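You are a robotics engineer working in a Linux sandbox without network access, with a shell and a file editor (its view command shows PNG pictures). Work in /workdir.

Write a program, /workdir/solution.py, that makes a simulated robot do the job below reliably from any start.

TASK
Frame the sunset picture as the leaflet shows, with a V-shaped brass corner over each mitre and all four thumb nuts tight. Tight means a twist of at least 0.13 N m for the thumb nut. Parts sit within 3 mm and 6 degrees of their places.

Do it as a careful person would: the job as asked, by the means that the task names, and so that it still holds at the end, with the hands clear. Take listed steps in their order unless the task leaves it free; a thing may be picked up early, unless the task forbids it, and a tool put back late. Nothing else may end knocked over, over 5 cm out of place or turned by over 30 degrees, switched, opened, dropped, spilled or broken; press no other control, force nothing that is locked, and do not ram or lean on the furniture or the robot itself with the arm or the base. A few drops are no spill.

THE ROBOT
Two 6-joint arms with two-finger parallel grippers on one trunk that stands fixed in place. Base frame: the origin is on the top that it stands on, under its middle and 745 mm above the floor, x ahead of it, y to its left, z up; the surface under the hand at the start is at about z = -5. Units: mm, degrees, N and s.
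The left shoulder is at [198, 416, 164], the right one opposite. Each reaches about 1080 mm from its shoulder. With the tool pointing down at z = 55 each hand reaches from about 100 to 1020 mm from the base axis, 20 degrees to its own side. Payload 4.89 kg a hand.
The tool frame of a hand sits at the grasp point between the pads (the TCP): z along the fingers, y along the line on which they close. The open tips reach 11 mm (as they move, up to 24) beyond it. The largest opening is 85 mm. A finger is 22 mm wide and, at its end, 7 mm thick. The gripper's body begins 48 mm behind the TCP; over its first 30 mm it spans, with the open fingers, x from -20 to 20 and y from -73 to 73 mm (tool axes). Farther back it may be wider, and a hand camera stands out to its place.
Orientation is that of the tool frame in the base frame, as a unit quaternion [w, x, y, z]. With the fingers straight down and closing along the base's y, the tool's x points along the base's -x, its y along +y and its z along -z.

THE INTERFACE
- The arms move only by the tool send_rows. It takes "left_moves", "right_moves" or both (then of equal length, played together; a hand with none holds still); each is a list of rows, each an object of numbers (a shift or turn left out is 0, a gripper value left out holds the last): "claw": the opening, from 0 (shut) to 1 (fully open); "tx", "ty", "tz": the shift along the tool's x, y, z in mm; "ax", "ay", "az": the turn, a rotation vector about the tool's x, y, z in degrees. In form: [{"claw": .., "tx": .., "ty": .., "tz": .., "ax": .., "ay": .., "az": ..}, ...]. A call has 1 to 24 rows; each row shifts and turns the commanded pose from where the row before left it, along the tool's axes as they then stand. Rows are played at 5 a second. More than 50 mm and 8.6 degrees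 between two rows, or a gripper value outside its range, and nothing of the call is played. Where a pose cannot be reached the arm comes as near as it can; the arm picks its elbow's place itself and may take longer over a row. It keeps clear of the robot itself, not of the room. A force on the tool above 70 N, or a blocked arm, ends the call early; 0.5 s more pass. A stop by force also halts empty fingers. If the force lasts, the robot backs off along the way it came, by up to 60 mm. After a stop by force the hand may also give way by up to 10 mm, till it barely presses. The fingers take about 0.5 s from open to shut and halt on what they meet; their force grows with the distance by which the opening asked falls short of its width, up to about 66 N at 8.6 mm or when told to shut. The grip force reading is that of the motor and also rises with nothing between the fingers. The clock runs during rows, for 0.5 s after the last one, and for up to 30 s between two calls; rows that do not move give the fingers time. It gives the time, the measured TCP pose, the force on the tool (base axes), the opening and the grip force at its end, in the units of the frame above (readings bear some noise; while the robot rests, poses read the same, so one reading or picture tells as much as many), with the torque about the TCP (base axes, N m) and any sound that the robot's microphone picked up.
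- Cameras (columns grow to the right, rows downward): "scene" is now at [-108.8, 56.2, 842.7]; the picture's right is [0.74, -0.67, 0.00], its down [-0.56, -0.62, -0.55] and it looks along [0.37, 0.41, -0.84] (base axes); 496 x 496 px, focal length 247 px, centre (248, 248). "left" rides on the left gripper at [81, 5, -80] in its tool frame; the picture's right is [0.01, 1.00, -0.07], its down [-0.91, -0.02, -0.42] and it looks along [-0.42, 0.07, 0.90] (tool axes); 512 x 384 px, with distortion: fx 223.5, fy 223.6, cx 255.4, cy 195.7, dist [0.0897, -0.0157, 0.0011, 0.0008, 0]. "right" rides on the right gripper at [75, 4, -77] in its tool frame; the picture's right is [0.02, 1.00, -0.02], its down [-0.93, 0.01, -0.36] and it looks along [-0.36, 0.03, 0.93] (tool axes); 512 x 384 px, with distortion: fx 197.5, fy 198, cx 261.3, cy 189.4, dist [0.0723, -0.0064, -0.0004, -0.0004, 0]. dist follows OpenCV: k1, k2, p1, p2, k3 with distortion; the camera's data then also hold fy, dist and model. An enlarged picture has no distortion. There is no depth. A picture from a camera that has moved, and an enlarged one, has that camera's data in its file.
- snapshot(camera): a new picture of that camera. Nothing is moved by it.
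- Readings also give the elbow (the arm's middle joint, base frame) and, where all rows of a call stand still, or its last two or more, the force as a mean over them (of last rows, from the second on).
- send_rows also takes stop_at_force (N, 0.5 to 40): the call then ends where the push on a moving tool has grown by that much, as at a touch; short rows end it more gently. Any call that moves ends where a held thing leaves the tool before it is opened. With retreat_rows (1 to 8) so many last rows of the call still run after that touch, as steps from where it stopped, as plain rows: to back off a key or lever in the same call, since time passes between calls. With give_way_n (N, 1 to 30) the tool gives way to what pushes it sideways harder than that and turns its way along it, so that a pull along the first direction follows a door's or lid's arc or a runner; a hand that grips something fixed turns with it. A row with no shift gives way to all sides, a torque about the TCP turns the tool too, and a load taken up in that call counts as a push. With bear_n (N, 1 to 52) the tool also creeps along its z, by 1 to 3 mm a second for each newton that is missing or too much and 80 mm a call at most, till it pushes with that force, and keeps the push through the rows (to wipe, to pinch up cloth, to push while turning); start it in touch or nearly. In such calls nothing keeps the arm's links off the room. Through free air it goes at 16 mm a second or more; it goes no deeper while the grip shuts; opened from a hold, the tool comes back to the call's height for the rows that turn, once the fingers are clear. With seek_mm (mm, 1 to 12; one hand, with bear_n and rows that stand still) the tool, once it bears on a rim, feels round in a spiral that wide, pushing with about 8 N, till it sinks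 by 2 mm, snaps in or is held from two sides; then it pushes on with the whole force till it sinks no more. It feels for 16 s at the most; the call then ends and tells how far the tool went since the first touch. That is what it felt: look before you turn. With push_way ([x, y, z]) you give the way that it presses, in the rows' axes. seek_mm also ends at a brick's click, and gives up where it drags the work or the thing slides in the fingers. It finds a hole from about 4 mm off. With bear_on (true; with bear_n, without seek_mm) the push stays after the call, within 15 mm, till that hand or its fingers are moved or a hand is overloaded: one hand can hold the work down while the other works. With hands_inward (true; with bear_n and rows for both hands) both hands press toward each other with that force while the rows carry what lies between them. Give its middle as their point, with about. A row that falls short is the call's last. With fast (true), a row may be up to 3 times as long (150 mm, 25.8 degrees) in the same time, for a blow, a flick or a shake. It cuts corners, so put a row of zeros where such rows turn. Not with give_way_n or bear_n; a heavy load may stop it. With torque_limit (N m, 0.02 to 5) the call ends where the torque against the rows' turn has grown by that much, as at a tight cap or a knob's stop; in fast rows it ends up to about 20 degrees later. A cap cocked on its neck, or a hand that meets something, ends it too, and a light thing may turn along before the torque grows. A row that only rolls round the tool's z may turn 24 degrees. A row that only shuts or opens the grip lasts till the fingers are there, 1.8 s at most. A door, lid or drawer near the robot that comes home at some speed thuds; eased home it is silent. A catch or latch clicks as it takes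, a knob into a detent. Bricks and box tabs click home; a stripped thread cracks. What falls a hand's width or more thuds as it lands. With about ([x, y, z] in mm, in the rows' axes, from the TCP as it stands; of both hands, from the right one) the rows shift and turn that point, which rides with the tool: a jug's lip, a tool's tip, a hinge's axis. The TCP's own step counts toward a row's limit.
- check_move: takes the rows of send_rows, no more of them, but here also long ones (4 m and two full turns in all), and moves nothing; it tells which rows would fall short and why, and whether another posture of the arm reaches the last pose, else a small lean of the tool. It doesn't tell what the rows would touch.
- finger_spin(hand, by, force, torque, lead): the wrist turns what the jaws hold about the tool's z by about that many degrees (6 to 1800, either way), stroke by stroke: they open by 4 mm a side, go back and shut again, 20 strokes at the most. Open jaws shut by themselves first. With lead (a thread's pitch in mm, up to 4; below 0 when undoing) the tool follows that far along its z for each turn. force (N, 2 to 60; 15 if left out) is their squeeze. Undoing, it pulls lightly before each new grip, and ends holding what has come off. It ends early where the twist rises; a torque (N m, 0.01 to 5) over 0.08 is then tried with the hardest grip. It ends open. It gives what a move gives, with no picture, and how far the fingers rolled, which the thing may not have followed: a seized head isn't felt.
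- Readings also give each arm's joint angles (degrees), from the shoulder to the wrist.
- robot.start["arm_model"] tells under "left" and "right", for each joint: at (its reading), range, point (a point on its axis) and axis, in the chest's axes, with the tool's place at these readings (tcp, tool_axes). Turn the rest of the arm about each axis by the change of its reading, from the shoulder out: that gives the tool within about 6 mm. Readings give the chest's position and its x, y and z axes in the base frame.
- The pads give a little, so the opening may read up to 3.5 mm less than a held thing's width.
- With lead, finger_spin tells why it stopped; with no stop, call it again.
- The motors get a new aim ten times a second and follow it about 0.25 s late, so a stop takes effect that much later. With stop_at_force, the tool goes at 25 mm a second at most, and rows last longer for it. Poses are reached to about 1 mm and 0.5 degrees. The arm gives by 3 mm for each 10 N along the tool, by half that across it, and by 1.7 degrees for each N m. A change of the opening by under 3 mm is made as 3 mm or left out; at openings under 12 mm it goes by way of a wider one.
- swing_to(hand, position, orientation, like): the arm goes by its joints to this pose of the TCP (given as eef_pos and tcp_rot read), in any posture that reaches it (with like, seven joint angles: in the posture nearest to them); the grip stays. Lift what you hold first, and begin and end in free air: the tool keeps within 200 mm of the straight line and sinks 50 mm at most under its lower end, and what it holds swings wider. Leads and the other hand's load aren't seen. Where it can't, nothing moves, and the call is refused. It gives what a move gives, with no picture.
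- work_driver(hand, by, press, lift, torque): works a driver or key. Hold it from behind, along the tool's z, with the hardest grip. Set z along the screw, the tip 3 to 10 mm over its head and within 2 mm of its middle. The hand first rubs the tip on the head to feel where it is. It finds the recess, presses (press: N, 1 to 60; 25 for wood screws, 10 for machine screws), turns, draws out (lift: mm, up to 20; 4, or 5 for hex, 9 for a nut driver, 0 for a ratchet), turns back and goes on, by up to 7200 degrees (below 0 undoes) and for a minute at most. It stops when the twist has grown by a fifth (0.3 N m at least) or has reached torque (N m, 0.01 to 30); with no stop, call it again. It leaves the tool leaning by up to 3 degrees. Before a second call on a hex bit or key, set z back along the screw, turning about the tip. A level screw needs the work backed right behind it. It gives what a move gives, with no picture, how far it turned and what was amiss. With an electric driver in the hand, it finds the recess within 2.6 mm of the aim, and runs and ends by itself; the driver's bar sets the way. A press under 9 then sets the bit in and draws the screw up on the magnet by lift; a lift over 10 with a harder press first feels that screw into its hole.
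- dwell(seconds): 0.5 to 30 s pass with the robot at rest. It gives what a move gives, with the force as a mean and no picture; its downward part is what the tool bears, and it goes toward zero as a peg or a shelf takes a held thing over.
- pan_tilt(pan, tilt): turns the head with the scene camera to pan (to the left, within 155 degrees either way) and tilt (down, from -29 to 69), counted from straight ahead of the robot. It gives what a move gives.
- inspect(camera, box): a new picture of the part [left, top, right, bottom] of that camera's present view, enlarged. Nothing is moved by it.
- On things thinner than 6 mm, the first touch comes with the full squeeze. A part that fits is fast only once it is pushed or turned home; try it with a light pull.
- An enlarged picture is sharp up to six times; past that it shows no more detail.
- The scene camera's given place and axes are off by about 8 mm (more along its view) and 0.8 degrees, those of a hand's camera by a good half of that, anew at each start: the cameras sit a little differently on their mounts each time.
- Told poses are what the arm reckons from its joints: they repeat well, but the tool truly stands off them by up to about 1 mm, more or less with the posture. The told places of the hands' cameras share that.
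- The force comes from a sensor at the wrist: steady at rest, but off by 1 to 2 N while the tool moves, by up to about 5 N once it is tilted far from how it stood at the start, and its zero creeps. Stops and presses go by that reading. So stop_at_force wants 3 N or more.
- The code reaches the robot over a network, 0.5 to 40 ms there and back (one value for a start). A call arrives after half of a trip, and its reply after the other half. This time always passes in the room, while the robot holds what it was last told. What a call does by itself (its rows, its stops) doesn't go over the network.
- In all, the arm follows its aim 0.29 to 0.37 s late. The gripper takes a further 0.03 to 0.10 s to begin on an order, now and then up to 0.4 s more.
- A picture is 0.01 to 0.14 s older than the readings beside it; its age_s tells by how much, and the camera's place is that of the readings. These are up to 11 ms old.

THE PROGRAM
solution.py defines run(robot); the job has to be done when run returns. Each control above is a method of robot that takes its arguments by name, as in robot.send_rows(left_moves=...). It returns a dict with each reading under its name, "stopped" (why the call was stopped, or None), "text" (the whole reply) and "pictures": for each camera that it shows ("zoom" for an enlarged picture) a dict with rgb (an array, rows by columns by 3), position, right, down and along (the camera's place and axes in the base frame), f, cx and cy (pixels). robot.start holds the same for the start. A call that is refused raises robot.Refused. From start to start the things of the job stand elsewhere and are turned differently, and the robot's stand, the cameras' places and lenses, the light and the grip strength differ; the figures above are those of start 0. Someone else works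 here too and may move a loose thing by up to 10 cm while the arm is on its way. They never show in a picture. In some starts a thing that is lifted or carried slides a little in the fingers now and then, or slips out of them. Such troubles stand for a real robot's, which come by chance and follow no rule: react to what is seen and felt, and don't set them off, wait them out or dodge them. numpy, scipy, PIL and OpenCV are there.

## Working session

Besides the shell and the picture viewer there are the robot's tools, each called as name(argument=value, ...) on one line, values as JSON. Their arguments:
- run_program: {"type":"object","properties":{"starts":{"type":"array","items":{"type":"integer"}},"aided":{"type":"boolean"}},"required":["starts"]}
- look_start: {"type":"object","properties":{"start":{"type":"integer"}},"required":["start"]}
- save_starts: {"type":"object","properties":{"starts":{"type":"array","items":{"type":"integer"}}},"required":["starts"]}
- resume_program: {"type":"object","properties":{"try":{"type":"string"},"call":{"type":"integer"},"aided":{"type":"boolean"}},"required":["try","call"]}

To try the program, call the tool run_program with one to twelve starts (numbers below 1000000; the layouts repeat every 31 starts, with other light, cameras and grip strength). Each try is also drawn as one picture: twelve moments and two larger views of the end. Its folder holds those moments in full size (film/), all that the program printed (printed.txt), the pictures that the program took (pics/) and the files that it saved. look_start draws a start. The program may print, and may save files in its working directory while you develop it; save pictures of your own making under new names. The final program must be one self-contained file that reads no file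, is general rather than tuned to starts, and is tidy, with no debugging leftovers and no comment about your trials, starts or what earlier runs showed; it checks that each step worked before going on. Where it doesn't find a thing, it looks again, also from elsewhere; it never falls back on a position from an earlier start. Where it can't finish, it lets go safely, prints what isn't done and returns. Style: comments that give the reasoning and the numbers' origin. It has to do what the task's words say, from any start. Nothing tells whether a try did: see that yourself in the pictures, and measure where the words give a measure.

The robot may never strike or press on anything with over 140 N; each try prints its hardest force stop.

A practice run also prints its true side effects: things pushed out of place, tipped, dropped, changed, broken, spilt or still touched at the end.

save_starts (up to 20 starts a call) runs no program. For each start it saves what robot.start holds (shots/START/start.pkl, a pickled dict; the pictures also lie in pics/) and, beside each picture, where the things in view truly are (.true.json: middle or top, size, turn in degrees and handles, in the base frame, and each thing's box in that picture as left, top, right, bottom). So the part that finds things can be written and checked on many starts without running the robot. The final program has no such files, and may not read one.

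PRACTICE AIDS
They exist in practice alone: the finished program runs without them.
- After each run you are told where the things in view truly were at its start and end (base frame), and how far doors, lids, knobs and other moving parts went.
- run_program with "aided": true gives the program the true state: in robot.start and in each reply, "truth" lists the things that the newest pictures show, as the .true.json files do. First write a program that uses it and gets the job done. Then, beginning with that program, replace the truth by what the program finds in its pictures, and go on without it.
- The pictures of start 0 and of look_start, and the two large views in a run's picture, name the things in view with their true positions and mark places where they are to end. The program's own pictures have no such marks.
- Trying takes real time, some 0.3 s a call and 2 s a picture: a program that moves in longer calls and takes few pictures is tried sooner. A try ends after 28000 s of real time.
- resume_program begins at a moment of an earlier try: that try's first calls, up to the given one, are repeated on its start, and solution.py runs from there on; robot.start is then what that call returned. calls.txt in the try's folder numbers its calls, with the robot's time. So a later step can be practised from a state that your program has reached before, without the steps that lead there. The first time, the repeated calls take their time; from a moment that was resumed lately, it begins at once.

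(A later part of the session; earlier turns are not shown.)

```bash
cd /workdir && cat src/e_cell.py src/f_calib.py src/g_sheets.py
```

```text
# ---------------------------------------------------------------------------------------------------------------------
# The cell: what is known of the room, and moves through it

POLE = [((0, 0, z), 55) for z in (0, 40)] + [((-0.17 * z, 0, z), 40) for z in range(80, 880, 40)]  # the head's stand
PARKED = (330.0, 430.0)  # a waiting hand's distance from its base, and its height
CARRY = 68.0  # over the table; clears the finished frame, which is 53 mm high


class Cell:
    def __init__(self, robot):
        self.robot = robot
        self.readings = dict(robot.start)
        self.left, self.right = Arm(self, 'left'), Arm(self, 'right')
        self.table = -5.0  # as told, until it is measured
        self.scale = 1.0
        self.parts = []
        self.panel = None
        self.leaflet = None  # the pose of the middle of its foot, x toward the wall
        self.part = None  # the one that is being handled

    def call(self, name, **arguments):
        reply = getattr(self.robot, name)(**arguments)
        self.readings.update(reply)
        return reply

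    def other(self, arm):
        return self.right if arm is self.left else self.left

    def loose(self, *kinds):
        return [part for part in self.parts if part.seat is None and (not kinds or part.kind in kinds)]

    def seated(self, *kinds):
        return [part for part in self.parts if part.seat is not None and (not kinds or part.kind in kinds)]

    # Pictures

    def look(self, arm, at=None, picture=None):
        """A picture from a hand; with `at` (points) an enlarged one of where they lie in an earlier picture."""
        if at is None:
            data = self.call('snapshot', camera=arm.name)['pictures'][arm.name]
            arm.note_mount(data)
        else:
            pixels = np.clip(picture.project(np.reshape(at, (-1, 3)))[0], 0, picture.size - 1)
            low, high = pixels.min(0), pixels.max(0)
            half = np.clip(((high - low + 16) / picture.size).max(), 1 / 6, 1) * picture.size / 2  # sharp up to 6 times
            middle = np.clip((low + high) / 2, half, picture.size - half)
            box = np.r_[middle - half, middle + half].astype(int).tolist()
            data = self.call('inspect', camera=arm.name, box=box)['pictures']['zoom']
        return Picture(data, arm.camera_error, gripper_bodies(arm.pose, arm.opening))

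    # Clearance

    def room_distance(self, points):
        """How far points are from the leaflet, the wall behind it, the head's stand and the sheets in the rack."""
        distance = np.min([np.linalg.norm(points - centre, axis=1) - radius for centre, radius in POLE], axis=0)
        if self.leaflet is not None:
            # The leaflet is up to 440 mm wide and leans back 200 mm over 280 of height, with the wall just behind.
            x, y, z = apply(inverse(self.leaflet), points).T
            wedge = np.maximum.reduce([0.57 * z - 0.82 * x, np.abs(y) - 235, z - 285])
            distance = np.minimum.reduce([distance, wedge, 185 - x])
        for part in self.loose('picture', 'pane'):
            if part is not self.part:
                distance = np.minimum(distance, part.distance(points))
        return distance

    def clearance(self, arm, joints, load=None, parked=False):
        """The least room that the arm, and what it holds, has to the room and to the other arm (once it is parked)."""
        centres, radii, link = arm.chain.spheres(joints), arm.chain.radii, arm.chain.link
        other = self.other(arm)
        theirs = other.chain.spheres(other.parking if parked else other.joints)
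        gaps = [np.min(self.room_distance(centres[link > 0]) - radii[link > 0]),
                np.min(self.room_distance(centres[link == 0]) - radii[link == 0]) + 10,  # these radii are generous
                np.min(np.linalg.norm(centres[:, None] - theirs, axis=2) - radii[:, None] - other.chain.radii) - 15,
                np.min((centres[:, 2] - radii)[(link > 0) & (link < 5)]) - self.table - 55]
        load = np.r_[arm.load if load is None else load, [[0, 0, 15]]]
        points = apply(arm.chain.forward(joints), load)
        own = link < 3
        gaps.append(np.min(np.linalg.norm(centres[link == 5, None] - centres[link < 2], axis=2)
                           - radii[link == 5, None] - radii[link < 2]))
        gaps.append(np.min(np.linalg.norm(points[:, None] - np.r_[centres[own], theirs], axis=2)
                           - np.r_[radii[own], other.chain.radii]))
        gaps.append(np.min(self.room_distance(points)) + 10)
        return min(gaps)

    def ease(self, arm, pose, load=None):
        """How comfortable a pose is: its clearance in mm or its slack in degrees, whichever is less; 30 is plenty."""
        joints = arm.chain.solve(pose)
        return -99.0 if joints is None else min(self.clearance(arm, joints, load, True), 3 * arm.chain.slack(joints), 30)

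    # Ways

    def lowest(self, arm, pose):
        return apply(pose, np.r_[arm.load, [[0, 0, 24]]])[:, 2].min()

    def way(self, arm, goal, height, straight):
        """Joint angles along a way: up to `height` (of the lowest point carried), across, and down to the goal."""
        chain = arm.chain
        ends = [shift(z=max(0, self.table + height - self.lowest(arm, pose))) @ pose for pose in (arm.aim, goal)]
        path = [chain.follow(arm.aim, arm.joints)]

        def extend(a, b):
            count = int(max(apart(a, b)[0] / 40, apart(a, b)[1] / 8)) + 1
            for i in range(count if apart(a, b)[0] + apart(a, b)[1] > 0.5 else 0):
                if path[-1] is not None:
                    path.append(chain.follow(between(a, b, (i + 1) / count), path[-1]))

        extend(arm.aim, ends[0])
        if straight:
            extend(*ends)
        else:
            first, last = path[-1], chain.solve(ends[1])
            if first is None or last is None:
                return None
            poses = [chain.forward(first + share * (last - first)) for share in np.linspace(0, 1, 9)]
            length, angle = np.sum([apart(a, b) for a, b in zip(poses, poses[1:])], axis=0)
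            count = int(max(length / 42, angle / 7.8)) + 1
            for share in np.arange(1, count + 1) / count:
                joints = first + share * (last - first)
                pose = chain.forward(joints)  # the joints' way may sag: keep it up
                path.append(chain.follow(shift(z=max(0, self.table + height - self.lowest(arm, pose))) @ pose, joints))
        extend(ends[1], goal)
        return None if any(joints is None or chain.slack(joints) < -3 for joints in path[1:]) else path

    def travel(self, arm, goal, opening=None):
        """Takes the lowest way to the goal that keeps 20 mm clear of everything, or as clear as its ends are."""
        joints = arm.chain.solve(goal)
        if joints is None:
            raise Trouble(f'the {arm.name} arm does not reach {goal[:3, 3].round()}')
        wanted = min(20, self.clearance(arm, arm.joints) - 2, self.clearance(arm, joints) - 2)
        ways = []
        for height, straight in itertools.product((CARRY, 130, 200, 300), (True, False)):
            path = self.way(arm, goal, height, straight)
            if path is None:
                continue
            if len(path) == 1:
                path.append(joints)
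            gap = min(self.clearance(arm, joints) for joints in path[1:])
            if gap > min(wanted, 3):
                ways.append((gap, [arm.chain.forward(joints) for joints in path[1:-1]] + [goal]))
                if gap >= wanted:
                    break
        if not ways:
            raise Trouble(f'the {arm.name} arm finds no clear way to {goal[:3, 3].round()}')
        poses = max(ways, key=lambda way: way[0])[1]
        if len(arm.load):  # start and stop gently with a part in the hand
            poses = [between(arm.aim, poses[0], 0.3), *poses[:-1], between(([arm.aim] + poses)[-2], goal, 0.7), goal]
        stopped = arm.play(poses, opening)
        distance, angle = apart(arm.pose, goal)
        if stopped or distance > 6 or angle > 3:
            arm.reset_aim()
            raise Trouble(f'the {arm.name} arm stopped {distance:.0f} mm short of {goal[:3, 3].round()}: {stopped}')

    def draw_in(self, arm):
        """Straight back toward its base and up: the one move that is safe before the room is known."""
        away = unit((arm.aim[:3, 3] - arm.chain.base)[:2])
        goal = lying(*(arm.chain.base[:2] + PARKED[0] * away), PARKED[1], yaw_of(arm.aim @ DOWN)) @ DOWN
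        arm.line(goal, 45, opening=85)
        arm.parking = arm.joints

    def choose_parking(self, arm):
        """An arm waits drawn in, and swung outward as far as the wall lets it: 120 degrees take even its shoulder,
        which sticks out sideways, out of the other arm's way."""
        side, azimuth = (1 if arm is self.left else -1), self.heading(arm, arm.pose[:3, 3])
        for swing in np.arange(side * azimuth, 125, 5):
            joints = arm.chain.solve(lying(*arm.chain.base[:2], PARKED[1], side * swing) @ shift(x=PARKED[0]) @ DOWN)
            if np.min(self.room_distance(arm.chain.spheres(joints)) - arm.chain.radii) < 110:
                break
            arm.parking = joints

    def park(self, arm):
        if np.abs(arm.joints - arm.parking).max() > 3:
            self.travel(arm, arm.chain.forward(arm.parking), opening=85)

    def view_pose(self, arm, point, distance, yaw, lean=0.0):
        """The tool pose from which a point shows at this distance, 10 degrees over the picture's middle: the fingers
        take up the picture's lower part."""
        tool = turn('z', yaw) @ turn('y', lean) @ DOWN
        sight = apply(tool @ arm.mount, distance * np.array([0, -0.174, 0.985]))
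        return shift(*(point - sight)) @ tool

    def heading(self, arm, point):
        """The yaw at which the hand's camera is on the side of the arm's own base."""
        return np.degrees(np.arctan2(*(point - arm.chain.base)[1::-1]))


# ---------------------------------------------------------------------------------------------------------------------
# Measuring the panel, and the hand cameras against it

def frame_outline(cell):
    """The edges that show where the panel is, in its frame: its own, and those of the rails that cover them."""
    outline = cell.panel.outline
    for rail in cell.seated(*RAIL_HALF):
        local = apply(inverse(rail.seat), outline.points)
        outline = outline[local[:, 1] < -RAIL_IN * cell.scale - 8]
    for rail in cell.seated(*RAIL_HALF):
        edges = rail.outline
        outline += edges[(np.abs(edges.outward[:, 1]) > 0.99) & (edges.wall[:, 2] < 0)].moved(rail.seat)
    return outline


def set_panel(cell, pose):
    cell.panel.pose = pose
    for part in cell.seated():
        part.pose = pose @ part.seat


def calibrate(cell, arm):
    """Finds how the hand's camera truly sits, together with the panel's pose and the kit's scale.

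    Turned views fix the camera's place across the tool, leaning ones its place along it, and near and far ones the
    scale. Then a touch on the panel ties the finger tips' height to the camera's."""
    centre = cell.panel.pose[:3, 3]
    heading = cell.heading(arm, centre)
    wishes = [(0, 0, 400, 0), (0, 22, 230, 0), (70, 0, 260, 60), (100, 22, 280, 0), (0, -18, 290, -70), (-80, 12, 260, 0)]
    pictures = []
    for yaw, lean, distance, aside in wishes:
        point = centre + apply(turn('z', heading + yaw), [0, aside, 0])
        poses = [cell.view_pose(arm, point, distance + up, heading + yaw + more, lean * part)
                 for part, up, more in itertools.product((1, 0.5, 0), (0, 60), (0, -25, 25))]
        pose = next((pose for pose in poses if cell.ease(arm, pose) > 15), None)
        if pose is not None:
            cell.travel(arm, pose, opening=85)
            arm.rest(1)
            pictures.append(cell.look(arm))
    first = not (cell.left.calibrated or cell.right.calibrated)
    nominal, guess = frame_outline(cell).scaled(1 / cell.scale), cell.panel.pose

    def outline_at(numbers):
        return nominal.scaled(numbers[10], numbers[11]).moved(guess @ lying(*numbers[6:10]))

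    numbers, share, _ = fit_edges(
        pictures, outline_at, [*arm.camera_error, 0, 0, 0, 0, cell.scale, 0],
        [5, 5, 5, 0.5, 0.5, 0.5, 8, 8, 6, 3, 0.03 if first else 1e-4, 0.05], (12, 7, 4, 2, 1.2, 1),
        camera_at=lambda picture, numbers: picture.told @ motion(numbers[:6]))
    log('calibration', arm.name, len(pictures), numbers, share)
    if len(pictures) < 4 or share < 0.75:
        raise Trouble(f'the {arm.name} camera could not be measured against the panel')
    arm.camera_error, arm.calibrated = numbers[:6], True
    cell.scale = numbers[10]
    for part in [cell.panel, *cell.parts]:
        part.scale = cell.scale
    set_panel(cell, guess @ lying(*numbers[6:10]))
    cell.table = cell.panel.pose[2, 3] - PANEL[2] * cell.scale
    if not cell.seated():
        arm.drop = -feel_height(cell, arm, (0, 0), 0.0)
        log('drop', arm.drop)


def feel_height(cell, arm, place, expected, above=10.0):
    """Touches the frame at a place (panel frame) with shut fingers; returns the height there less the expected one."""
    point = apply(cell.panel.pose, [*place, expected])
    tool = lying(*point, cell.heading(arm, point)) @ shift(z=tip_reach(0)) @ DOWN
    cell.travel(arm, shift(z=above) @ tool, opening=0)
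    arm.rest(1)
    arm.lower(shift(z=-6) @ tool, force=3, step=2)
    height = arm.pose[2, 3] - tool[2, 3]
    arm.rise(20)
    return height

# ---------------------------------------------------------------------------------------------------------------------
# Picture and pane. They stand upright and can only be held by their top edge, but the gripper is too thick to lay them
# flat. So the foot is set down against the far pins, and the sheet is let down leaning on the lower finger.

LEAN = 55.0  # degrees from the level; the wrist then stays well over the table
BITE = 18.0  # of the fingers over the top edge
OVERHANG = 58.0  # of the sheet's end toward the camera, which stands 75 to 81 out and so sees the foot's corner


def edge_grip(part, end, overhang=OVERHANG):
    """The tool's pose on a sheet's top (+y) edge, near its +x or -x end."""
    a, b = np.array(SHEET) * part.scale
    thickness = THICKNESS[part.kind] * part.scale
    return (shift(end * (a - overhang), b - BITE + tip_reach(thickness), thickness / 2)
            @ turn('x', 90) @ turn('z', 90 - 90 * end))


def leaning(part, seat, angle, gap):
    """A sheet's pose when it is tipped up about its -y edge, that edge being `gap` short of its place."""
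    b = SHEET[1] * part.scale
    return seat @ shift(y=gap - b) @ turn('x', angle) @ shift(y=b)


def foot_corner(picture, tool, part):
    """How far from the tool's axis the held sheet's foot ends, or None if that doesn't show.

    The camera sees the sheet edge-on, as a wedge whose tip is this corner; the background there has to be plain."""
    depth = tip_reach(3) - BITE + 2 * SHEET[1] * part.scale
    xs, ys = OVERHANG + np.arange(-26, 22, 0.25), np.arange(-3, 3.1, 0.25)
    grid = np.stack([*np.meshgrid(xs, ys), np.full((len(ys), len(xs)), depth)], -1)
    strips = cv2.blur(picture.colours(picture.project(apply(tool, grid))[0]), (1, 9))[4:-4]
    slope = 4 * np.linalg.norm(gaussian_filter1d(strips, 2, axis=1, order=1), axis=2).max(0)  # grey levels a mm
    peaks = np.flatnonzero((slope == maximum_filter(slope, 9)) & (slope > max(8, 0.4 * slope.max())))
    log('peaks', xs[peaks], slope[peaks], np.median(slope))
    return xs[peaks[-1]] if len(peaks) else None


def let_down(arm, part, seat):
    """Opens the fingers and lowers the leaning sheet on the lower one, which then draws out from under it."""
    length, thickness = 2 * SHEET[1] * part.scale, THICKNESS[part.kind] * part.scale
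    opening = 38.0  # the upper finger then clears the sheet when it lies flat
    way, normal = (np.array([0, np.cos(np.radians(angle)), np.sin(np.radians(angle))]) for angle in (LEAN, LEAN + 90))

    def tool_at(angle, gap, bite):
        edge = apply(leaning(part, np.eye(4), angle, gap), [0, length / 2, 0])
        place = edge + (tip_reach(opening) - bite) * way + opening / 2 * normal
        pose = inverse(seat) @ start
        pose[1:3, 3] = place[1:]
        return seat @ pose

    start = arm.aim
    arm.play([start] * 3, opening)
    first = LEAN - np.degrees((opening - thickness) / 2 / length)
    # The foot slides on to the far pins as the sheet comes down; the near edge passes the pins' tips at 10 degrees.
    arm.play([tool_at(angle, thickness * np.sin(np.radians(angle)), np.interp(angle, (7, 20, first), (6, 12, BITE - 2)))
              for angle in np.r_[np.linspace(first, 16, 9)[1:], 13, 11, 9, 7]])
    log('leaning', arm.force)
    short = arm.lower(tool_at(2, 0, 5), force=3, step=3)
    log('tip short', short, 'tip height', apply(inverse(seat) @ arm.pose, finger_points(opening))[:, 2].min())
    out = shift(*seat[:3, 1])[:3, 3]
    arm.play([shift(*(k * out + [0, 0, 1])) @ arm.aim for k in (0, 2, 4, 6, 8, 10)])
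    arm.line(arm.aim @ shift(z=-50))


def lay_sheet(cell, arm, part):
    s = cell.scale
    flips = [np.eye(4)] + [shift(z=THICKNESS['pane'] * s) @ turn('y', 180)] * (part.kind == 'pane')
    plans = []
    for flip, end, yaw in itertools.product(flips, (1, -1), (0, 180)):
        grip, seat = edge_grip(part, end), lying(0, 0, LEVEL[part.kind] * s, yaw)
        place = cell.panel.pose @ seat
        poses = [part.pose @ flip @ grip, *(leaning(part, place, angle, 3) @ grip for angle in (90, LEAN))]
        poses.append(shift(*(apply(place, [0, SHEET[1] * s, 0]) - apply(poses[-1], [0, 0, 24]))) @ poses[-1])
        eases = [cell.ease(arm, pose) for pose in poses]
        log(end, yaw, np.round(eases))
        plans.append((min(eases) + 0.01 * np.mean(eases), flip, end, seat))
    ease, flip, end, seat = max(plans, key=lambda plan: plan[0])
    if ease < 0:
        raise Trouble(f'the {part.kind} cannot be brought to the panel')
    part.pose = part.pose @ flip
    grip = edge_grip(part, end)
    tool = part.pose @ grip
    cell.travel(arm, shift(z=BITE + 25) @ tool, opening=30)
    arm.lower(tool, force=5, step=5)
    arm.grip(0)
    log('opening', arm.opening, arm.force)
    arm.rise(35, 8)
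    arm.load = apply(inverse(grip), part.hull())
    log('opening', arm.opening, arm.force)

    gap = 12 * s + 1.5 * s
    upright = leaning(part, cell.panel.pose @ seat, 90, gap) @ grip
    cell.travel(arm, shift(z=45) @ upright @ shift(x=-35))
    arm.rest(1)
    picture = cell.look(arm)
    corner = apply(arm.pose @ inverse(grip), [end * SHEET[0] * s, -SHEET[1] * s, 0])
    zoom = cell.look(arm, corner + box_corners((-25, -25, 0), (25, 25, 0)), picture)
    overhang = foot_corner(zoom, arm.pose, part)
    pose, share, count = fit_pose([picture], frame_outline(cell), cell.panel.pose, (3, 3, 1e-3, 1e-3, 1e-3, 1.5))
    log('panel', six_of(inverse(cell.panel.pose) @ pose), share, count)
    set_panel(cell, pose)
    grip = edge_grip(part, end, overhang)
    place = cell.panel.pose @ seat
    gap = THICKNESS[part.kind] * s * np.sin(np.radians(LEAN)) + 1
    goal = leaning(part, place, LEAN, gap) @ grip
    arm.play([shift(z=45) @ leaning(part, place, angle, gap + 25) @ grip for angle in np.linspace(90, LEAN, 7)[1:]])
    arm.settle(goal @ shift(z=-45))
    arm.line(goal @ shift(z=-10), 10)
    short = arm.lower(goal @ shift(z=4), force=3, step=2)
    log('foot short', short - 4, six_of(inverse(goal) @ arm.pose))
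    arm.load = np.zeros((0, 3))
    let_down(arm, part, place)
    part.seat, part.pose = seat, place
```

```bash
cd /workdir && cat src/h_flat.py src/i_find.py
```

```text
# ---------------------------------------------------------------------------------------------------------------------
# The parts that lie flat: they are taken from above and lowered straight onto their seats

HOVER = 55.0  # a carried part's underside over the panel (nominal), clear of the studs


def seats_of(kind, scale):
    """The places for a kind of part on the panel. Each entry lists the turns in which the part fits there."""
    if kind in THICKNESS:
        return [[lying(0, 0, LEVEL[kind] * scale, yaw) for yaw in (0, 180)]]
    if kind in RAIL_HALF:
        yaws, out = ((0, 180), STUD[1]) if kind == 'long rail' else ((90, 270), STUD[0])
        return [[turn('z', yaw) @ shift(y=out * scale)] for yaw in yaws]
    studs = zip(rectangle(STUD[0] * scale, STUD[1] * scale), (180, 270, 0, 90))
    if kind == 'corner':
        return [[lying(x, y, RAIL_HEIGHT * scale, yaw)] for (x, y), yaw in studs]
    return [[lying(x, y, (RAIL_HEIGHT + BRASS) * scale, yaw + more) for more in range(0, 360, 30)] for (x, y), yaw in studs]


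def grips_of(part):
    """The width that the fingers close on, and the tool's poses on the part, each with a cost."""
    s, kind = part.scale, part.kind
    if kind in BAR:  # across the middle of a long side; the tips reach a little under it
        width, low = BAR[kind] * s, {'spacer': -1.0, 'mount': -2.0}[kind]
        places = [(lying(x, side * (SHEET[1] * s - width / 2), 0, yaw), abs(x) / 10)
                  for side in (-1, 1) for x in (0, -20, 20) for yaw in (0, 180)]
    elif kind in RAIL_HALF:  # by its lip, so that the inner finger stays over the pane
        width, low = (RAIL_OUT + RAIL_IN) * s, (RAIL_HEIGHT - RAIL_LIP) * s + 1.5
        places = [(lying(x, (RAIL_OUT - RAIL_IN) / 2 * s, 0, yaw), abs(x) / 5) for x in (0, -20, 20) for yaw in (0, 180)]
    elif kind == 'corner':  # across a leg, with the knee toward the camera
        width, low, out = 2 * LEG_HALF * s, -0.3, LEG_HALF * s + 17
        places = [(lying(-out, 0, 0, 180), 0), (lying(0, -out, 0, 270), 0)]
    else:
        width, low = 2 * NUT_RADIUS * s, 4.0
        places = [(lying(0, 0, 0, yaw), 0) for yaw in range(0, 360, 30)]
    return width, [(shift(z=low + tip_reach(width)) @ place @ DOWN, cost) for place, cost in places]


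def finger_room(cell, part, tool, opening):
    points = apply(tool, finger_points(opening))
    return min([other.distance(points).min() for other in [cell.panel, *cell.parts] if other is not part], default=99)


def free_seats(cell, kind):
    taken = [part.seat[:2, 3] for part in cell.seated(kind)]
    return [turns for turns in seats_of(kind, cell.scale)
            if not any(np.linalg.norm(turns[0][:2, 3] - place) < 20 for place in taken)]


def plan_flat(cell, arm, part):
    """The best grip and seat for this arm, with a mark that is below zero where it won't do."""
    width, grips = grips_of(part)
    plans = []
    for grip, cost in grips:
        load = apply(inverse(grip), part.hull())
        tool = part.pose @ grip
        take = min(cell.ease(arm, tool), cell.ease(arm, shift(z=60) @ tool), 4 * finger_room(cell, part, tool, width + 8))
        for turns in free_seats(cell, part.kind):
            for seat in turns[:1] if part.kind == 'nut' else turns:
                put = cell.ease(arm, cell.panel.pose @ shift(z=10) @ seat @ grip, load)
                plans.append((min(take, put) + 0.01 * (take + put) - cost, grip, seat))
    return max(plans, key=lambda plan: plan[0])


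def track_panel(cell, pictures, hidden=()):
    pose, share, count = fit_pose(pictures, frame_outline(cell), cell.panel.pose, (3, 3, 0.5, 1e-3, 1e-3, 1.5), hidden=hidden)
    log('panel', six_of(inverse(cell.panel.pose) @ pose)[[0, 1, 2, 5]], share, count)
    pose[2, 3] = cell.panel.pose[2, 3]
    set_panel(cell, pose)
    return share, count


def look_at(cell, arm, part):
    """A picture of a part, enlarged if the part is a small one, and the plain picture."""
    arm.rest(1)
    picture = cell.look(arm)
    if part.kind in ('corner', 'nut'):
        return cell.look(arm, np.concatenate(part.bodies())[:, None] + box_corners((-8, -8, 0), (8, 8, 0)), picture), picture
    return picture, picture


def take_flat(cell, arm, part):
    centre = apply(part.pose, part.boxes.mean((0, 1)))
    if part.kind in BAR:
        pictures = []
        for yaw, aside in ((0, -45), (0, 45)):
            heading = cell.heading(arm, centre)
            cell.travel(arm, shift(*apply(part.pose, [aside, 0, 0]) - part.pose[:3, 3]) @ cell.view_pose(arm, centre, 230, heading + yaw), 85)
            pictures.append(look_at(cell, arm, part)[0])
        pose, share, count = fit_pose(pictures, part.outline, part.pose, (5, 5, 4, 4, 4, 3), (10, 6, 3, 1.5, 1))
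        log(part.kind, six_of(inverse(part.pose) @ pose), share, count)
        part.pose = pose
    mark, grip, seat = plan_flat(cell, arm, part)
    log('plan', mark, P(grip), P(seat))
    width = grips_of(part)[0]
    above = {'corner': 25, 'nut': 35}.get(part.kind, 50)
    cell.travel(arm, shift(z=above) @ part.pose @ grip, 85 if part.kind in ('corner', 'nut') else width + 30)
    picture = look_at(cell, arm, part)[0]
    if refresh(cell, part):
        return take_flat(cell, arm, part)
    spread = (3, 3, 1e-3, 1e-3, 1e-3, 1e-3 if part.kind == 'nut' else 3)
    pose, share, count = fit_pose([picture], part.outline, part.pose, spread, (5, 3, 1.5, 1))
    log(part.kind, six_of(inverse(part.pose) @ pose), share, count)
    part.pose = pose
    tool = part.pose @ grip
    arm.line(tool @ shift(z=-16), opening=width + 10)
    short = arm.lower(tool, force=4, step=4)
    if short:
        arm.line(arm.aim @ shift(z=-0.3))
    arm.rest(1)
    grip = grip @ shift(*(inverse(tool) @ arm.pose)[:3, 3] * [1, 0, 1])  # the fingers centre the part
    arm.grip(width - 4 if part.kind in BAR else 0)
    log('short', short, 'opening', arm.opening, width, arm.reading('grip_force'), arm.force)
    arm.play([shift(z=up) @ arm.aim for up in (3, 8, 16, 28, 45)])
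    log('opening', arm.opening, arm.force)
    arm.load = apply(inverse(grip), part.hull())
    return grip, seat, width


def overlook(cell, arm, tool):
    """A tool pose (panel frame) drawn inward till the camera is well over the panel and sees its edges all round."""
    camera = (tool @ arm.mount)[:2, 3]
    return cell.panel.pose @ shift(*(np.clip(camera, (-65, -40), (65, 40)) - camera)) @ tool


def find_stud(cell, arm, place):
    """Where a stud's tip is, from straight above it: errors in heights then don't matter. None if it doesn't show."""
    s = cell.scale
    tip = apply(cell.panel.pose, [*place, STUD[2] * s])
    arm.rest(1)
    picture = cell.look(arm)
    zoom = cell.look(arm, tip, picture)
    steps = np.arange(-9, 9.01, 0.1)
    grid = tip + np.stack([*np.meshgrid(steps, steps), np.zeros((len(steps),) * 2)], -1)
    image = zoom.colours(zoom.project(grid)[0])
    DEBUG.append(image)
    grey = cv2.GaussianBlur(np.log(image.mean(2) + 20), (0, 0), 1.5)
    gx, gy = cv2.Sobel(grey, -1, 1, 0), cv2.Sobel(grey, -1, 0, 1)
    gain = 1 / (np.hypot(gx, gy) + 0.1)
    score = 0
    for radius in (1.5 * s, 2.5 * s):
        for angle in np.arange(32) * np.pi / 16:
            c, d = np.cos(angle), np.sin(angle)
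            radial = (np.abs(gx * c + gy * d) - np.abs(gy * c - gx * d)) * gain
            score = score + np.roll(radial, (-round(10 * radius * d), -round(10 * radius * c)), (0, 1)) / 64
    score = cv2.GaussianBlur(score, (0, 0), 1)[40:-40, 40:-40]
    row, column = np.unravel_index(score.argmax(), score.shape)
    log('stud', grid[40 + row, 40 + column] - tip, score.max())
    return grid[40 + row, 40 + column], picture


def from_tool(arm, picture):
    """The picture with its camera placed in the tool's frame, in which a held part stands still."""
    picture, back = copy.copy(picture), inverse(arm.pose)
    picture.pose, picture.hidden = back @ picture.pose, [apply(back, body) for body in picture.hidden]
    return picture


def aim_flat(cell, arm, part, grip, seat):
    """Carries the part over its seat, measuring the panel on the way, and the part in the fingers."""
    hover = shift(z=HOVER * cell.scale - seat[2, 3]) @ seat @ grip
    if part.kind in ('corner', 'nut'):
        cell.travel(arm, cell.panel.pose @ shift(*seat[:2, 3] - (hover @ arm.mount)[:2, 3]) @ hover)
        tip, picture = find_stud(cell, arm, seat[:2, 3])
        set_panel(cell, shift(*(tip - apply(cell.panel.pose, seat[:3, 3]))[:2]) @ cell.panel.pose)
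        part.pose = arm.pose @ inverse(grip)
        close = cell.look(arm, np.concatenate(part.bodies())[:, None] + box_corners((-8, -8, 0), (8, 8, 0)), picture)
    else:
        cell.travel(arm, overlook(cell, arm, hover))
        part.pose = arm.pose @ inverse(grip)
        close, picture = look_at(cell, arm, part)
        track_panel(cell, [picture], part.bodies())
    pictures = [from_tool(arm, close)]
    arm.line(cell.panel.pose @ shift(z=-10) @ hover, 20)
    part.pose = arm.pose @ inverse(grip)
    pictures.append(from_tool(arm, look_at(cell, arm, part)[0]))
    fingers = shift(z=tip_reach(arm.opening) - 3)
    roll = 1.0 if part.kind in BAR else 0.1
    spread = (0.5, 0.3, 0.2, 1e-3, 1e-3, 1e-3) if part.kind == 'nut' else (0.5, 0.3, 0.2, roll, 0.15, 0.15)
    pose, share, count = fit_pose(pictures, part.outline if part.kind == 'nut' else part.outline.solid(), inverse(grip), spread, (2.5, 1.5, 1), frame=fingers)
    log('in hand', six_of(inverse(fingers) @ pose @ grip @ fingers), share, count)
    return inverse(pose)


def put_flat(cell, arm, part):
    grip, seat, width = take_flat(cell, arm, part)
    grip = aim_flat(cell, arm, part, grip, seat)
    s = cell.scale
    goal = cell.panel.pose @ seat @ grip
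    if part.kind == 'nut':
        return screw_nut(cell, arm, part, goal, seat)
    if part.kind in RAIL_HALF:
        out = (cell.panel.pose @ seat)[:3, 1]
        goal = shift(*(BIAS[0] * (cell.panel.pose @ seat)[:3, 0])) @ goal
        arm.line(shift(*(7 * out + [0, 0, 27 * s])) @ goal, 15)
        arm.lower(shift(*(7 * out + [0, 0, 16.5 * s])) @ goal, 3, 3)
        for d in (4, 3, 2, 1, 0):
            arm.play([shift(*(d * out + [0, 0, 16.5 * s])) @ goal] * 3)
            log('in', d, six_of(inverse(goal) @ arm.pose), arm.force, arm.torque)
    else:
        arm.settle(shift(z=(STUD[2] + 3) * s - seat[2, 3]) @ goal)
    log('settled', six_of(inverse(goal) @ arm.pose), arm.force)
    for force in (8, 12, 16):
        arm.lower(shift(z=goal[2, 3] - 2 - arm.aim[2, 3]) @ arm.aim, force, step=3)
        short = arm.pose[2, 3] - goal[2, 3]
        log('short', short, six_of(inverse(goal) @ arm.pose), arm.force)
        if short < 2:
            break
    arm.load = np.zeros((0, 3))
    arm.grip(width + 8)
    arm.rise(35, 12)
    part.seat, part.pose = seat, cell.panel.pose @ seat


def screw_nut(cell, arm, part, goal, seat):
    s = cell.scale
    width = 2 * NUT_RADIUS * s
    goal = goal @ shift(x=BIAS[0])
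    arm.settle(shift(z=(STUD[2] + 3) * s - seat[2, 3]) @ goal)
    log('settled', six_of(inverse(goal) @ arm.pose), arm.force)
    short = arm.lower(goal, force=4, step=2)
    log('short', short, six_of(inverse(goal) @ arm.pose), arm.force)
    for radius in (0.3, 1.2, 2.2):
        arm.wiggle(radius, 4)
        log('wiggle', radius, six_of(inverse(goal) @ arm.pose), arm.force)
        arm.rest(2)
        log('   rest', six_of(inverse(goal) @ arm.pose), arm.force)
        if arm.pose[2, 3] - goal[2, 3] < 8.6:
            break
    else:
        return
    arm.load = np.zeros((0, 3))
    part.seat, part.pose = seat, cell.panel.pose @ seat
    way = np.sign(arm.chain.axes[5] @ arm.chain.tool[:3, 2])
    for stroke in range(14):
        zero = arm.torque[2]
        stopped = arm.roll(166 - way * arm.joints[5], torque_limit=0.08)
        log('stroke', stroke, stopped, six_of(inverse(goal) @ arm.pose), arm.force, arm.torque, arm.opening)
        if stopped:
            arm.grip(width + 8)
            zero = arm.torque[2]
            arm.grip(0)
            for step in range(15):
                arm.play([arm.aim @ turn('z', 2)] * 2)
                log('  twist', arm.torque[2] - zero, arm.joints[5])
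                if arm.torque[2] - zero > 0.3:
                    break
            cell.look(arm); tell_truth('nut', 'panel')
            if step < 14:
                break
        arm.grip(width + 8)
        arm.roll(-166 - way * arm.joints[5])
        arm.play([arm.aim @ shift(z=0.8 * s * 332 / 360)] * 2, opening=width - 2)
        if stroke % 2 == 0:
            cell.look(arm); tell_truth('nut', 'panel')
    arm.grip(width + 8)
    arm.rise(40)

# ---------------------------------------------------------------------------------------------------------------------
# Finding the leaflet. It tells where the wall is and which way the kit is laid out.

def ground_grid(frame, xs, ys, height=0.0):
    """Points of a level grid: rows go along y, columns along x."""
    return apply(frame, np.stack([*np.meshgrid(xs, ys), np.full((len(ys), len(xs)), height)], -1))


def sample(picture, image, points, mask):
    """An image's values at points (a two-dimensional array of them), and where these are in view."""
    pixels, depth = picture.project(points)
    seen = (pixels >= 0).all(-1) & (pixels <= picture.size - 1).all(-1) & (depth > 20)
    return picture.colours(pixels, image), seen & (picture.colours(pixels, mask) > 0)


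def arm_bodies(cell, but=None):
    """The arms and the head's stand as small convex bodies, to mask them in pictures."""
    ball = unit(np.array([p for p in itertools.product((-1, 0, 1), repeat=3) if any(p)], float))[::2]
    spheres = POLE[:14]
    for arm in (cell.left, cell.right):
        keep = arm.chain.link < (5 if arm is but else 6)
        spheres += zip(arm.chain.spheres(arm.joints)[keep], arm.chain.radii[keep])
    bodies = [centre + 1.15 * radius * np.r_[ball, -ball] for centre, radius in spheres]
    return bodies + [body for arm in (cell.left, cell.right) for body in gripper_bodies(arm.pose, arm.opening)]


def find_leaflet(cell, picture):
    """The leaflet's pose and a mark for it. Its foot is a step from mat to white paper, with print on the slope behind."""
    mask = picture.open_view(margin=1).astype(np.float32)
    light = np.log(picture.rgb.min(2) + 10)  # only white is bright in all three colours
    paper = cv2.morphologyEx(light, cv2.MORPH_CLOSE, np.ones((9, 9)))
    layers = np.dstack([cv2.blur(np.clip((paper - light) / 0.4, 0, 1), (5, 5)), paper])
    xs, ys = np.arange(200, 1100, 5.0), np.arange(-900, 1300, 10.0)
    found = []
    for yaw in np.arange(-60, 61, 2.0):
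        frame = lying(0, 0, cell.table, yaw)
        values, seen = sample(picture, light, ground_grid(frame, xs, ys), mask)
        seen = seen & np.roll(seen, 2, 1) & np.roll(seen, -2, 1)
        step = np.clip((np.roll(values, -1, 1) - np.roll(values, 1, 1)) / 0.2, -1, 1) * seen
        score = cv2.blur(step, (1, 41)) / np.maximum(cv2.blur(seen * 1.0, (1, 41)), 0.6)
        score -= 0.3 * cv2.blur(np.roll(step, 24, 0) + np.roll(step, -24, 0), (1, 5))
        rows, columns = np.nonzero((score == maximum_filter(score, (9, 5))) & (score > 0.25))
        found += [(score[row, column], frame @ shift(xs[column], ys[row])) for row, column in zip(rows, columns)]
    board = ground_grid(turn('y', -54), np.arange(20, 300, 15.0), np.arange(-285, 286, 15.0))
    inside = np.abs(board[..., 1]) < 195
    beside = np.abs(board[..., 1]) > 225
    marks = [(0.0, None)]
    for score, pose in found:
        values, seen = sample(picture, layers, apply(pose, board), mask)
        ink, white = values[seen & inside].T
        if len(ink) > 100:
            printed = np.sum(np.minimum(ink, 0.5) * (white > np.percentile(white, 85) - 0.2)) / max(len(ink), 250)
            around = values[seen & beside, 0].sum() / max((seen & beside).sum(), 30)
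            marks.append((score * (printed - around), pose))
    return max(marks, key=lambda mark: mark[0])


def view(cell, arm, point, distance, yaws, leans):
    """A picture of a point, from the first of these directions that the arm reaches with room to spare; or None."""
    for lean, yaw in itertools.product(leans, yaws):
        pose = cell.view_pose(arm, point, distance, yaw, lean)
        if cell.ease(arm, pose) > 20:
            cell.travel(arm, pose, opening=85)
            arm.rest(1)
            picture = cell.look(arm)
            picture.hidden += arm_bodies(cell, arm)
            return picture
    return None
```

```bash
cd /workdir && cat dev/devlib.py dev/m1.py dev/off.py dev/fits.py; cat dev/tab.txt | head -50; ls runs
```

```text
import pickle, os, time, traceback
np.set_printoptions(suppress=True, precision=2, linewidth=170)
SHOTS = []
CALLS = [0]
TRUTH = {}
def log(*a):
    print(f'[{CALLS[0]}]', *[round(float(x), 2) if isinstance(x, (float, np.floating)) else x for x in a], flush=True)
_call = Cell.call
def call(self, name, **kw):
    CALLS[0] += 1
    r = _call(self, name, **kw)
    if r.get('truth'): TRUTH['now'] = r['truth']
    for line in r.get('text', '').split('\n'):
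        if any(w in line.lower() for w in ('sound', 'heard', 'left the', 'slid', 'short', 'thud', 'crack', 'click')): log('   TEXT', line[:200])
    return r
Cell.call = call
def P(pose): return np.r_[pose[:3, 3], yaw_of(pose), tilt_of(pose)]
def save(cell, name):
    robot, readings = cell.robot, cell.readings
    cell.robot = None; cell.readings = {k: v for k, v in readings.items() if k not in ('pictures', 'truth')}
    d = {k: (v if not isinstance(v, (Arm, Part)) else None) for k, v in cell.__dict__.items()}
    part = lambda p: dict(kind=p.kind, pose=p.pose, scale=p.scale, seat=p.seat, extra={k: v for k, v in p.__dict__.items() if not k.startswith('nominal')})
    state = dict(cell={k: v for k, v in d.items() if k not in ('parts', 'held', 'left', 'right', 'panel', 'robot')}, parts=[part(p) for p in cell.parts], panel=part(cell.panel) if cell.panel else None,
                 arms={a.name: {k: v for k, v in a.__dict__.items() if k not in ('cell', 'chain')} for a in (cell.left, cell.right)}, calls=CALLS[0], start=START[0])
    pickle.dump(state, open(f'state_{name}.pkl', 'wb'))
    cell.robot, cell.readings = robot, readings
    log('SAVED', name)
START = [None]
def load(robot, path):
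    state = pickle.load(open(path, 'rb'))
    class Fake: start = state['start']
    cell = Cell(Fake); cell.robot = robot; START[0] = state['start']
    cell.__dict__.update(state['cell']); cell.readings.update(robot.start or {})
    def part(d):
        p = Part(d['kind'], d['pose'], d['scale']); p.__dict__.update(d['extra']); return p
    cell.parts = [part(d) for d in state['parts']]; cell.panel = part(state['panel']) if state['panel'] else None
    for a in (cell.left, cell.right): a.__dict__.update(state['arms'][a.name])
    for a in (cell.left, cell.right):
        if apart(a.aim, a.pose)[0] > 2: a.reset_aim()
    CALLS[0] = state['calls']; cell.part = None
    return cell
NAMES = {'frame back panel': 'panel', 'sunset picture': 'picture', 'black spacer': 'spacer', 'cream window mount': 'mount', 'clear pane': 'pane',
         'long frame rail': 'long rail', 'short frame rail': 'short rail', 'brass corner': 'corner', 'thumb nut': 'nut'}
def truth_pose(t, s):
    k = NAMES[t['name']]; T = lying(*t['centre'], t['yaw'])
    if k == 'panel': return T @ shift(z=(13 - 24.25) * s)
    if k in ('picture', 'pane') and t['tilt'] > 45: return T @ turn('x', 90) @ shift(z=-1.5 * s)
    if k in THICKNESS: return T @ shift(z=-THICKNESS[k] / 2 * s)
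    if k in RAIL_HALF: return T @ turn('z', 180) @ shift(0, -3 * s, -11 * s)
    if k == 'corner': return T @ turn('z', 180) @ shift(17.5 * s, 17.5 * s, -2 * s)
    return T @ shift(z=-6.75 * s)
def from_truth(cell, things):
    s = [t for t in things if t['name'] == 'frame back panel'][0]['size'][0] / 238
    cell.scale = s
    for t in things:
        if t['name'] in NAMES:
            p = Part(NAMES[t['name']], truth_pose(t, s), s)
            if p.kind == 'panel': cell.panel = p
            else: cell.parts.append(p)
        if t['name'] == 'framing leaflet': cell.leaflet = lying(*t['centre'][:2], t['foot_top_z'][0], t['yaw'] + 90) @ shift(-t['size'][1] / 2)
def tell_truth(*kinds):
    for t in TRUTH.get('now', []):
        if NAMES.get(t['name']) in kinds: log('   truth', t['name'], t['centre'], t['yaw'], t['tilt'], t['foot_top_z'])
DEBUG = []
def draw(picture, outline=None, points=None, k=1, col=(255, 0, 255)):
    im = np.clip(picture.rgb, 0, 255).astype(np.uint8).copy()
    for pts, c in ((outline.points if outline is not None else None, col), (points, (0, 255, 0))):
        if pts is None: continue
        px, d = picture.project(np.asarray(pts, float))
        for p in px[d > 5]: cv2.circle(im, tuple(np.round(p * 8).astype(int)), 4, c, -1, cv2.LINE_AA, 3)
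    return im
FITS = []
_fit_pose = fit_pose
def fit_pose(pictures, outline, pose, spread, reaches=(4, 2, 1), frame=None, hidden=()):
    r = _fit_pose(pictures, outline, pose, spread, reaches, frame, hidden)
    FITS.append(dict(call=CALLS[0], pictures=[dict(p.__dict__, rgb=p.rgb.astype(np.uint8)) for p in pictures], outline=outline.columns(), pose=pose, spread=spread, reaches=reaches, frame=frame, hidden=hidden, result=r))
    return r
def dump():
    pickle.dump(dict(fits=FITS, debug=DEBUG), open('fits.pkl', 'wb'))
def scene_shot(cell, points):
    d = cell.call('snapshot', camera='scene')['pictures']['scene']; p = Picture(d)
    px = p.project(points)[0]; m = (px.min(0) + px.max(0)) / 2; h = max(42, (px.max(0) - px.min(0)).max() / 2 + 5); m = np.clip(m, h, 496 - h)
    cell.call('inspect', camera='scene', box=[int(v) for v in np.r_[m - h, m + h]])
def check(cell, arm, part):
    centre = cell.panel.pose[:3, 3]
    cell.travel(arm, cell.view_pose(arm, centre, 260, cell.heading(arm, centre)), 85); arm.rest(1)
    pic = cell.look(arm); tell_truth(part.kind, 'panel')
    track_panel(cell, [pic])
    pose, share, count = fit_pose([pic], part.outline, part.pose, (3, 3, 1e-3, 1e-3, 1e-3, 1.5)); log('CHECK', part.kind, six_of(inverse(part.pose) @ pose), share, count)
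def guarded(f):
    def run(robot):
        try: f(robot)
        except Exception: traceback.print_exc(file=__import__('sys').stdout)
        dump()
    return run
def refresh(cell, part):
    c = [truth_pose(t, cell.scale) for t in TRUTH.get('now', []) if NAMES.get(t['name']) == part.kind]
    c = [p for p in c if all(np.linalg.norm(p[:3, 3] - o.pose[:3, 3]) > 8 for o in cell.parts if o is not part)]
    if not c: return False
    p = min(c, key=lambda p: np.linalg.norm(p[:3, 3] - part.pose[:3, 3]))
    if np.linalg.norm(p[:3, 3] - part.pose[:3, 3]) > 5 or (part.kind != 'nut' and apart(p, part.pose)[1] > 5):
        log('MOVED', part.kind, P(part.pose), P(p)); part.pose = p; return True
    return False
BIAS = [0.0]
DATA=[]
_call2=Cell.call
def call2(self,name,**kw):
    r=_call2(self,name,**kw)
    if name in ('snapshot','inspect'):
        for k,d in r['pictures'].items():
            DATA.append(dict(tag=TAG[0],camera=k,data=dict(d,rgb=np.asarray(d['rgb'],np.uint8)),readings={k:v for k,v in self.readings.items() if k not in ('pictures','truth','text','arm_model')},truth=r.get('truth')))
    return r
Cell.call=call2
TAG=['']
def known(start):
    things=[]
    for tr in [start.get('truth')]+[d['truth'] for d in DATA]:
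        for t in tr or []:
            if not any(u['name']==t['name'] and np.linalg.norm(np.subtract(u['centre'],t['centre']))<8 for u in things): things.append(t)
    return things
def run(robot):
  try:
    cell=Cell(robot); arm=cell.left; extra={}
    m,cell.leaflet=find_leaflet(cell,Picture(robot.start['pictures']['scene'],hidden=arm_bodies(cell))); log('leaflet',m,P(cell.leaflet))
    extra['leaflet']=cell.leaflet
    for a in (cell.left,cell.right): cell.draw_in(a)
    TAG[0]='in'; cell.call('snapshot',camera='scene')
    for a in (cell.left,cell.right): cell.choose_parking(a); log(a.name,a.parking)
    cell.park(cell.right)
    yaw=yaw_of(cell.leaflet)
    for y in (-350,-100,150,400,650):
        TAG[0]=f'survey{y}'
        p=view(cell,arm,apply(cell.leaflet,[-230,y,0]),430,(yaw-90,yaw+90),(10,-10,-25,-40)); log(y,p is not None,P(arm.pose))
    TAG[0]='back'
    p=view(cell,arm,apply(cell.leaflet,[-230,620,0]),430,(yaw-90,yaw-60,yaw-120,yaw-30),(-20,-5)); log('back',p is not None,P(arm.pose))
    lf=cell.leaflet; from_truth(cell,known(robot.start)); cell.leaflet=lf
    log(sorted(p.kind for p in cell.parts))
    pic=cell.loose('picture')[0]; c=pic.pose[:3,3]; n=np.degrees(np.arctan2(*pic.pose[1::-1,2]))
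    TAG[0]='rack_top'; view(cell,arm,c+[0,0,75],200,(n,n+180),(12,))
    TAG[0]='rack_end'; view(cell,arm,c+[0,0,75],190,(n+90,n-90),(0,))
    for k,y in enumerate((n,n+180)):
        TAG[0]=f'rack{k}'; view(cell,arm,c,290,(y,y+25,y-25),(-25,-15))
    centre=cell.panel.pose[:3,3]; h=cell.heading(arm,centre)
    for k,(yaw,lean,dist,aside) in enumerate([(0,8,400,0),(0,12,170,0),(0,-15,220,0),(0,35,220,0),(90,35,220,0),(90,10,170,0),(90,-15,220,0),(-90,10,170,0),(170,10,200,0)]):
        TAG[0]=f'cal{k}'
        p=view(cell,arm,centre,dist,[h+yaw+m for m in (0,-20,20,180)],(lean,lean/2)); log(k,p is not None)
    cell.table=cell.panel.pose[2,3]-13*cell.scale
    extra['touch']=[(cell.panel.pose[2,3]+feel_height(cell,arm,pl,0.0)) for pl in ((0,0),(40,20))]; log(extra['touch'],cell.panel.pose[2,3])
  except Exception: traceback.print_exc(file=__import__('sys').stdout)
  pickle.dump(dict(start=robot.start,data=DATA,things=known(robot.start),**extra),open('data.pkl','wb'))
# offline helpers: from dev.off import *
import sys,os,pickle,glob,json
exec(''.join(open(f).read() for f in sorted(glob.glob('/workdir/src/[a-y]_*.py'))))
exec(open('/workdir/dev/devlib.py').read())
from PIL import Image,ImageDraw
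def draw(picture,outline=None,points=None,k=1,col=(255,0,255)):
    im=np.clip(picture.rgb,0,255).astype(np.uint8).copy()
    if k!=1: im=cv2.resize(im,None,fx=k,fy=k,interpolation=cv2.INTER_CUBIC)
    for pts,c in ((outline.points if outline is not None else None,col),(points,(0,255,0))):
        if pts is None: continue
        px,d=picture.project(np.asarray(pts,float))
        for p in px[d>5]: cv2.circle(im,tuple(np.round(((p+.5)*k-.5)*8).astype(int)),4,c,-1,cv2.LINE_AA,3)
    return im
def sheet(ims,out='/workdir/dev/m.png',c=3):
    h=max(i.shape[0] for i in ims);w=max(i.shape[1] for i in ims);r=(len(ims)+c-1)//c
    M=np.zeros((h*r,w*min(c,len(ims)),3),np.uint8)
    for k,i in enumerate(ims): M[k//c*h:k//c*h+i.shape[0],k%c*w:k%c*w+i.shape[1]]=i if i.ndim==3 else i[...,None]
    Image.fromarray(M).save(out)
def rectify(picture,frame,xr,yr,step=0.5):
    xs,ys=np.meshgrid(np.arange(*xr,step),np.arange(*yr,step)[::-1])
    px,d=picture.project(apply(frame,np.stack([xs,ys,0*xs],-1)))
    im=picture.colours(px); im[(px<0).any(-1)|(px>picture.size-1).any(-1)]=0
    return np.clip(im,0,255).astype(np.uint8)
# python3 dev/fits.py run [indices|all] [cols]
import sys
exec(open('/workdir/dev/off.py').read())
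def loadfits(run):
    D=pickle.load(open(glob.glob(f'/workdir/runs/{run}*/fits.pkl')[0],'rb'))
    for f in D['fits']:
        ps=[]
        for d in f['pictures']:
            p=Picture.__new__(Picture); p.__dict__.update(d); p.rgb=p.rgb.astype(np.float32); ps.append(p)
        f['pictures']=ps; f['outline']=Outline(*f['outline'])
    return D
def overlay(f,p,pose=None):
    o=f['outline'].moved(f['result'][0] if pose is None else pose); mask=p.open_view(f['hidden'])
    seen,found,px,nrm=find_edges(p,o,f['reaches'][-1],mask)
    at,d=p.project(o.points); miss=np.abs(np.sum((at-px)*nrm,1)*d/p.focal[0])
    good=found&(miss<0.7)
    im=draw(p,o[seen&~good],o.points[good],col=(255,0,0)); im[mask==0]=im[mask==0]*0.7+np.array([0,0,60])
    cv2.putText(im,f"{f['call']} {f['result'][1]:.2f}",(3,14),0,.5,(255,0,255)); return im
if __name__=='__main__':
    D=loadfits(sys.argv[1]); calls=[int(c) for c in sys.argv[2].split(',')] if len(sys.argv)>2 and sys.argv[2]!='all' else None
    sheet([overlay(f,p) for f in D['fits'] if calls is None or f['call'] in calls for p in f['pictures']],c=int(sys.argv[3]) if len(sys.argv)>3 else 3)
== 0 [207.1, 919.4, 331.1] [382.6, 67.9, 300.7] [47.7, 56.7]
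    frame back panel (211,660,21 y88 t0)[250, 198, 51]
    sunset picture (259,1066,80 y-178 t90)[210, 158, 3]
    black spacer (193,929,4 y-80 t5)[210, 158, 5]
    cream window mount (367,912,9 y-83 t0)[210, 158, 3]
    clear pane (257,1113,80 y-178 t90)[210, 158, 3]
    long frame rail (309,315,7 y-177 t0)[250, 27, 23] (316,440,7 y14 t0)
    short frame rail (282,366,7 y6 t0)[197, 27, 23] (269,488,7 y-174 t0)
    brass corner (245,212,10 y-75 t0)[56, 56, 4] (318,231,10 y-74 t0) (393,258,10 y91 t0) (471,276,10 y104 t0)
    thumb nut (436,702,2 y47 t0)[20, 20, 14] (356,710,2 y-148 t0) (340,595,2 y-86 t0)
== 1 [558.6, 52.1, 315.0] [503.8, -359.0, 239.6] [8.5, 64.2]
    frame back panel (220,27,18 y-7 t0)[226, 179, 46]
    sunset picture (283,461,72 y-175 t90)[190, 142, 3]
    black spacer (255,288,3 y-83 t5)[190, 142, 5]
    cream window mount (444,295,7 y-96 t0)[190, 142, 3]
    long frame rail (299,-293,5 y3 t0)[226, 25, 21] (324,-187,5 y5 t0)
    short frame rail (366,-231,5 y1 t0)[178, 25, 21] (378,-116,5 y21 t0)
    brass corner (212,-410,9 y116 t0)[50, 50, 4] (287,-401,9 y-66 t0) (361,-384,9 y108 t0) (434,-363,9 y89 t0)
    thumb nut (477,47,1 y-77 t0)[18, 18, 13] (388,8,1 y107 t0) (392,95,1 y150 t0) (472,153,1 y52 t0)
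== 2 [551.5, 286.8, 270.4] [537.2, -161.5, 275.7] [18.1, 63.3]
    frame back panel (375,185,24 y-91 t0)[248, 196, 50]
    black spacer (484,449,13 y89 t0)[208, 156, 5]
    cream window mount (327,433,12 y90 t0)[208, 156, 3]
    clear pane (367,583,83 y-4 t90)[208, 156, 3]
    long frame rail (146,-146,10 y164 t0)[247, 27, 23] (419,-176,10 y-10 t0)
    short frame rail (211,-76,10 y157 t0)[195, 27, 23] (330,25,10 y-180 t0)
    brass corner (150,-219,12 y-104 t0)[55, 55, 4] (219,-239,12 y88 t0) (289,-268,12 y-112 t0) (370,-297,12 y92 t0)
    thumb nut (387,-68,6 y70 t0)[20, 20, 14] (400,-110,6 y-124 t0) (504,-73,6 y77 t0)
    framing leaflet (636,85,128 y-94 t0)[409, 188, 258]
== 3 [573.8, 226.6, 294.1] [523.0, -202.6, 240.9] [17.4, 65.4]
    frame back panel (268,107,18 y-90 t0)[230, 182, 47]
    black spacer (307,415,6 y-79 t4)[193, 145, 5]
    cream window mount (497,419,7 y-95 t0)[193, 145, 3]
    long frame rail (350,-46,5 y3 t0)[230, 25, 21] (360,-96,5 y1 t0)
    short frame rail (334,-182,5 y-6 t0)[181, 25, 21] (113,-76,5 y-85 t0)
    brass corner (190,-298,9 y-82 t0)[51, 51, 4] (269,-297,9 y-74 t0) (352,-296,9 y-77 t0) (445,-297,9 y-90 t0)
    thumb nut (471,67,1 y93 t0)[18, 18, 13] (392,195,1 y-40 t0) (397,57,1 y-128 t0)
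    framing leaflet (619,74,121 y-88 t0)[400, 184, 253]
    corner rest (316,-299,1 y-90 t0)[58, 333, 12]
== 4 [632.2, 194.4, 298.4] [491.8, -269.8, 281.3] [8.3, 67.1]
    frame back panel (298,21,23 y68 t0)[227, 180, 46]
    sunset picture (345,534,77 y-6 t90)[191, 143, 3]
    black spacer (226,363,12 y-112 t5)[191, 143, 5]
    cream window mount (421,318,14 y-107 t0)[191, 143, 3]
    clear pane (340,491,77 y-6 t90)[191, 143, 3]
    long frame rail (288,-209,10 y174 t0)[227, 25, 21] (322,-168,10 y-6 t0)
    short frame rail (119,-90,10 y-107 t0)[179, 25, 21] (353,-288,10 y-16 t0)
    brass corner (245,-351,13 y88 t0)[51, 51, 4] (325,-369,13 y-93 t0) (404,-386,13 y-78 t0)
    thumb nut (436,47,6 y-61 t0)[18, 18, 13] (435,157,6 y-5 t0) (437,-227,6 y125 t0)
    framing leaflet (592,-26,136 y-96 t0)[431, 197, 272]
002_start1
004_start1
005_start1
006_start1
007_start27
008_start27
009_start27
010_start27
011_start27
012_start27
013_start27
014_start27
015_start27
016_start27
017_start27
018_start27
019_start27
020_start27
021_start27
022_start27
023_start27
024_start0
024_start1
024_start12
024_start6
```

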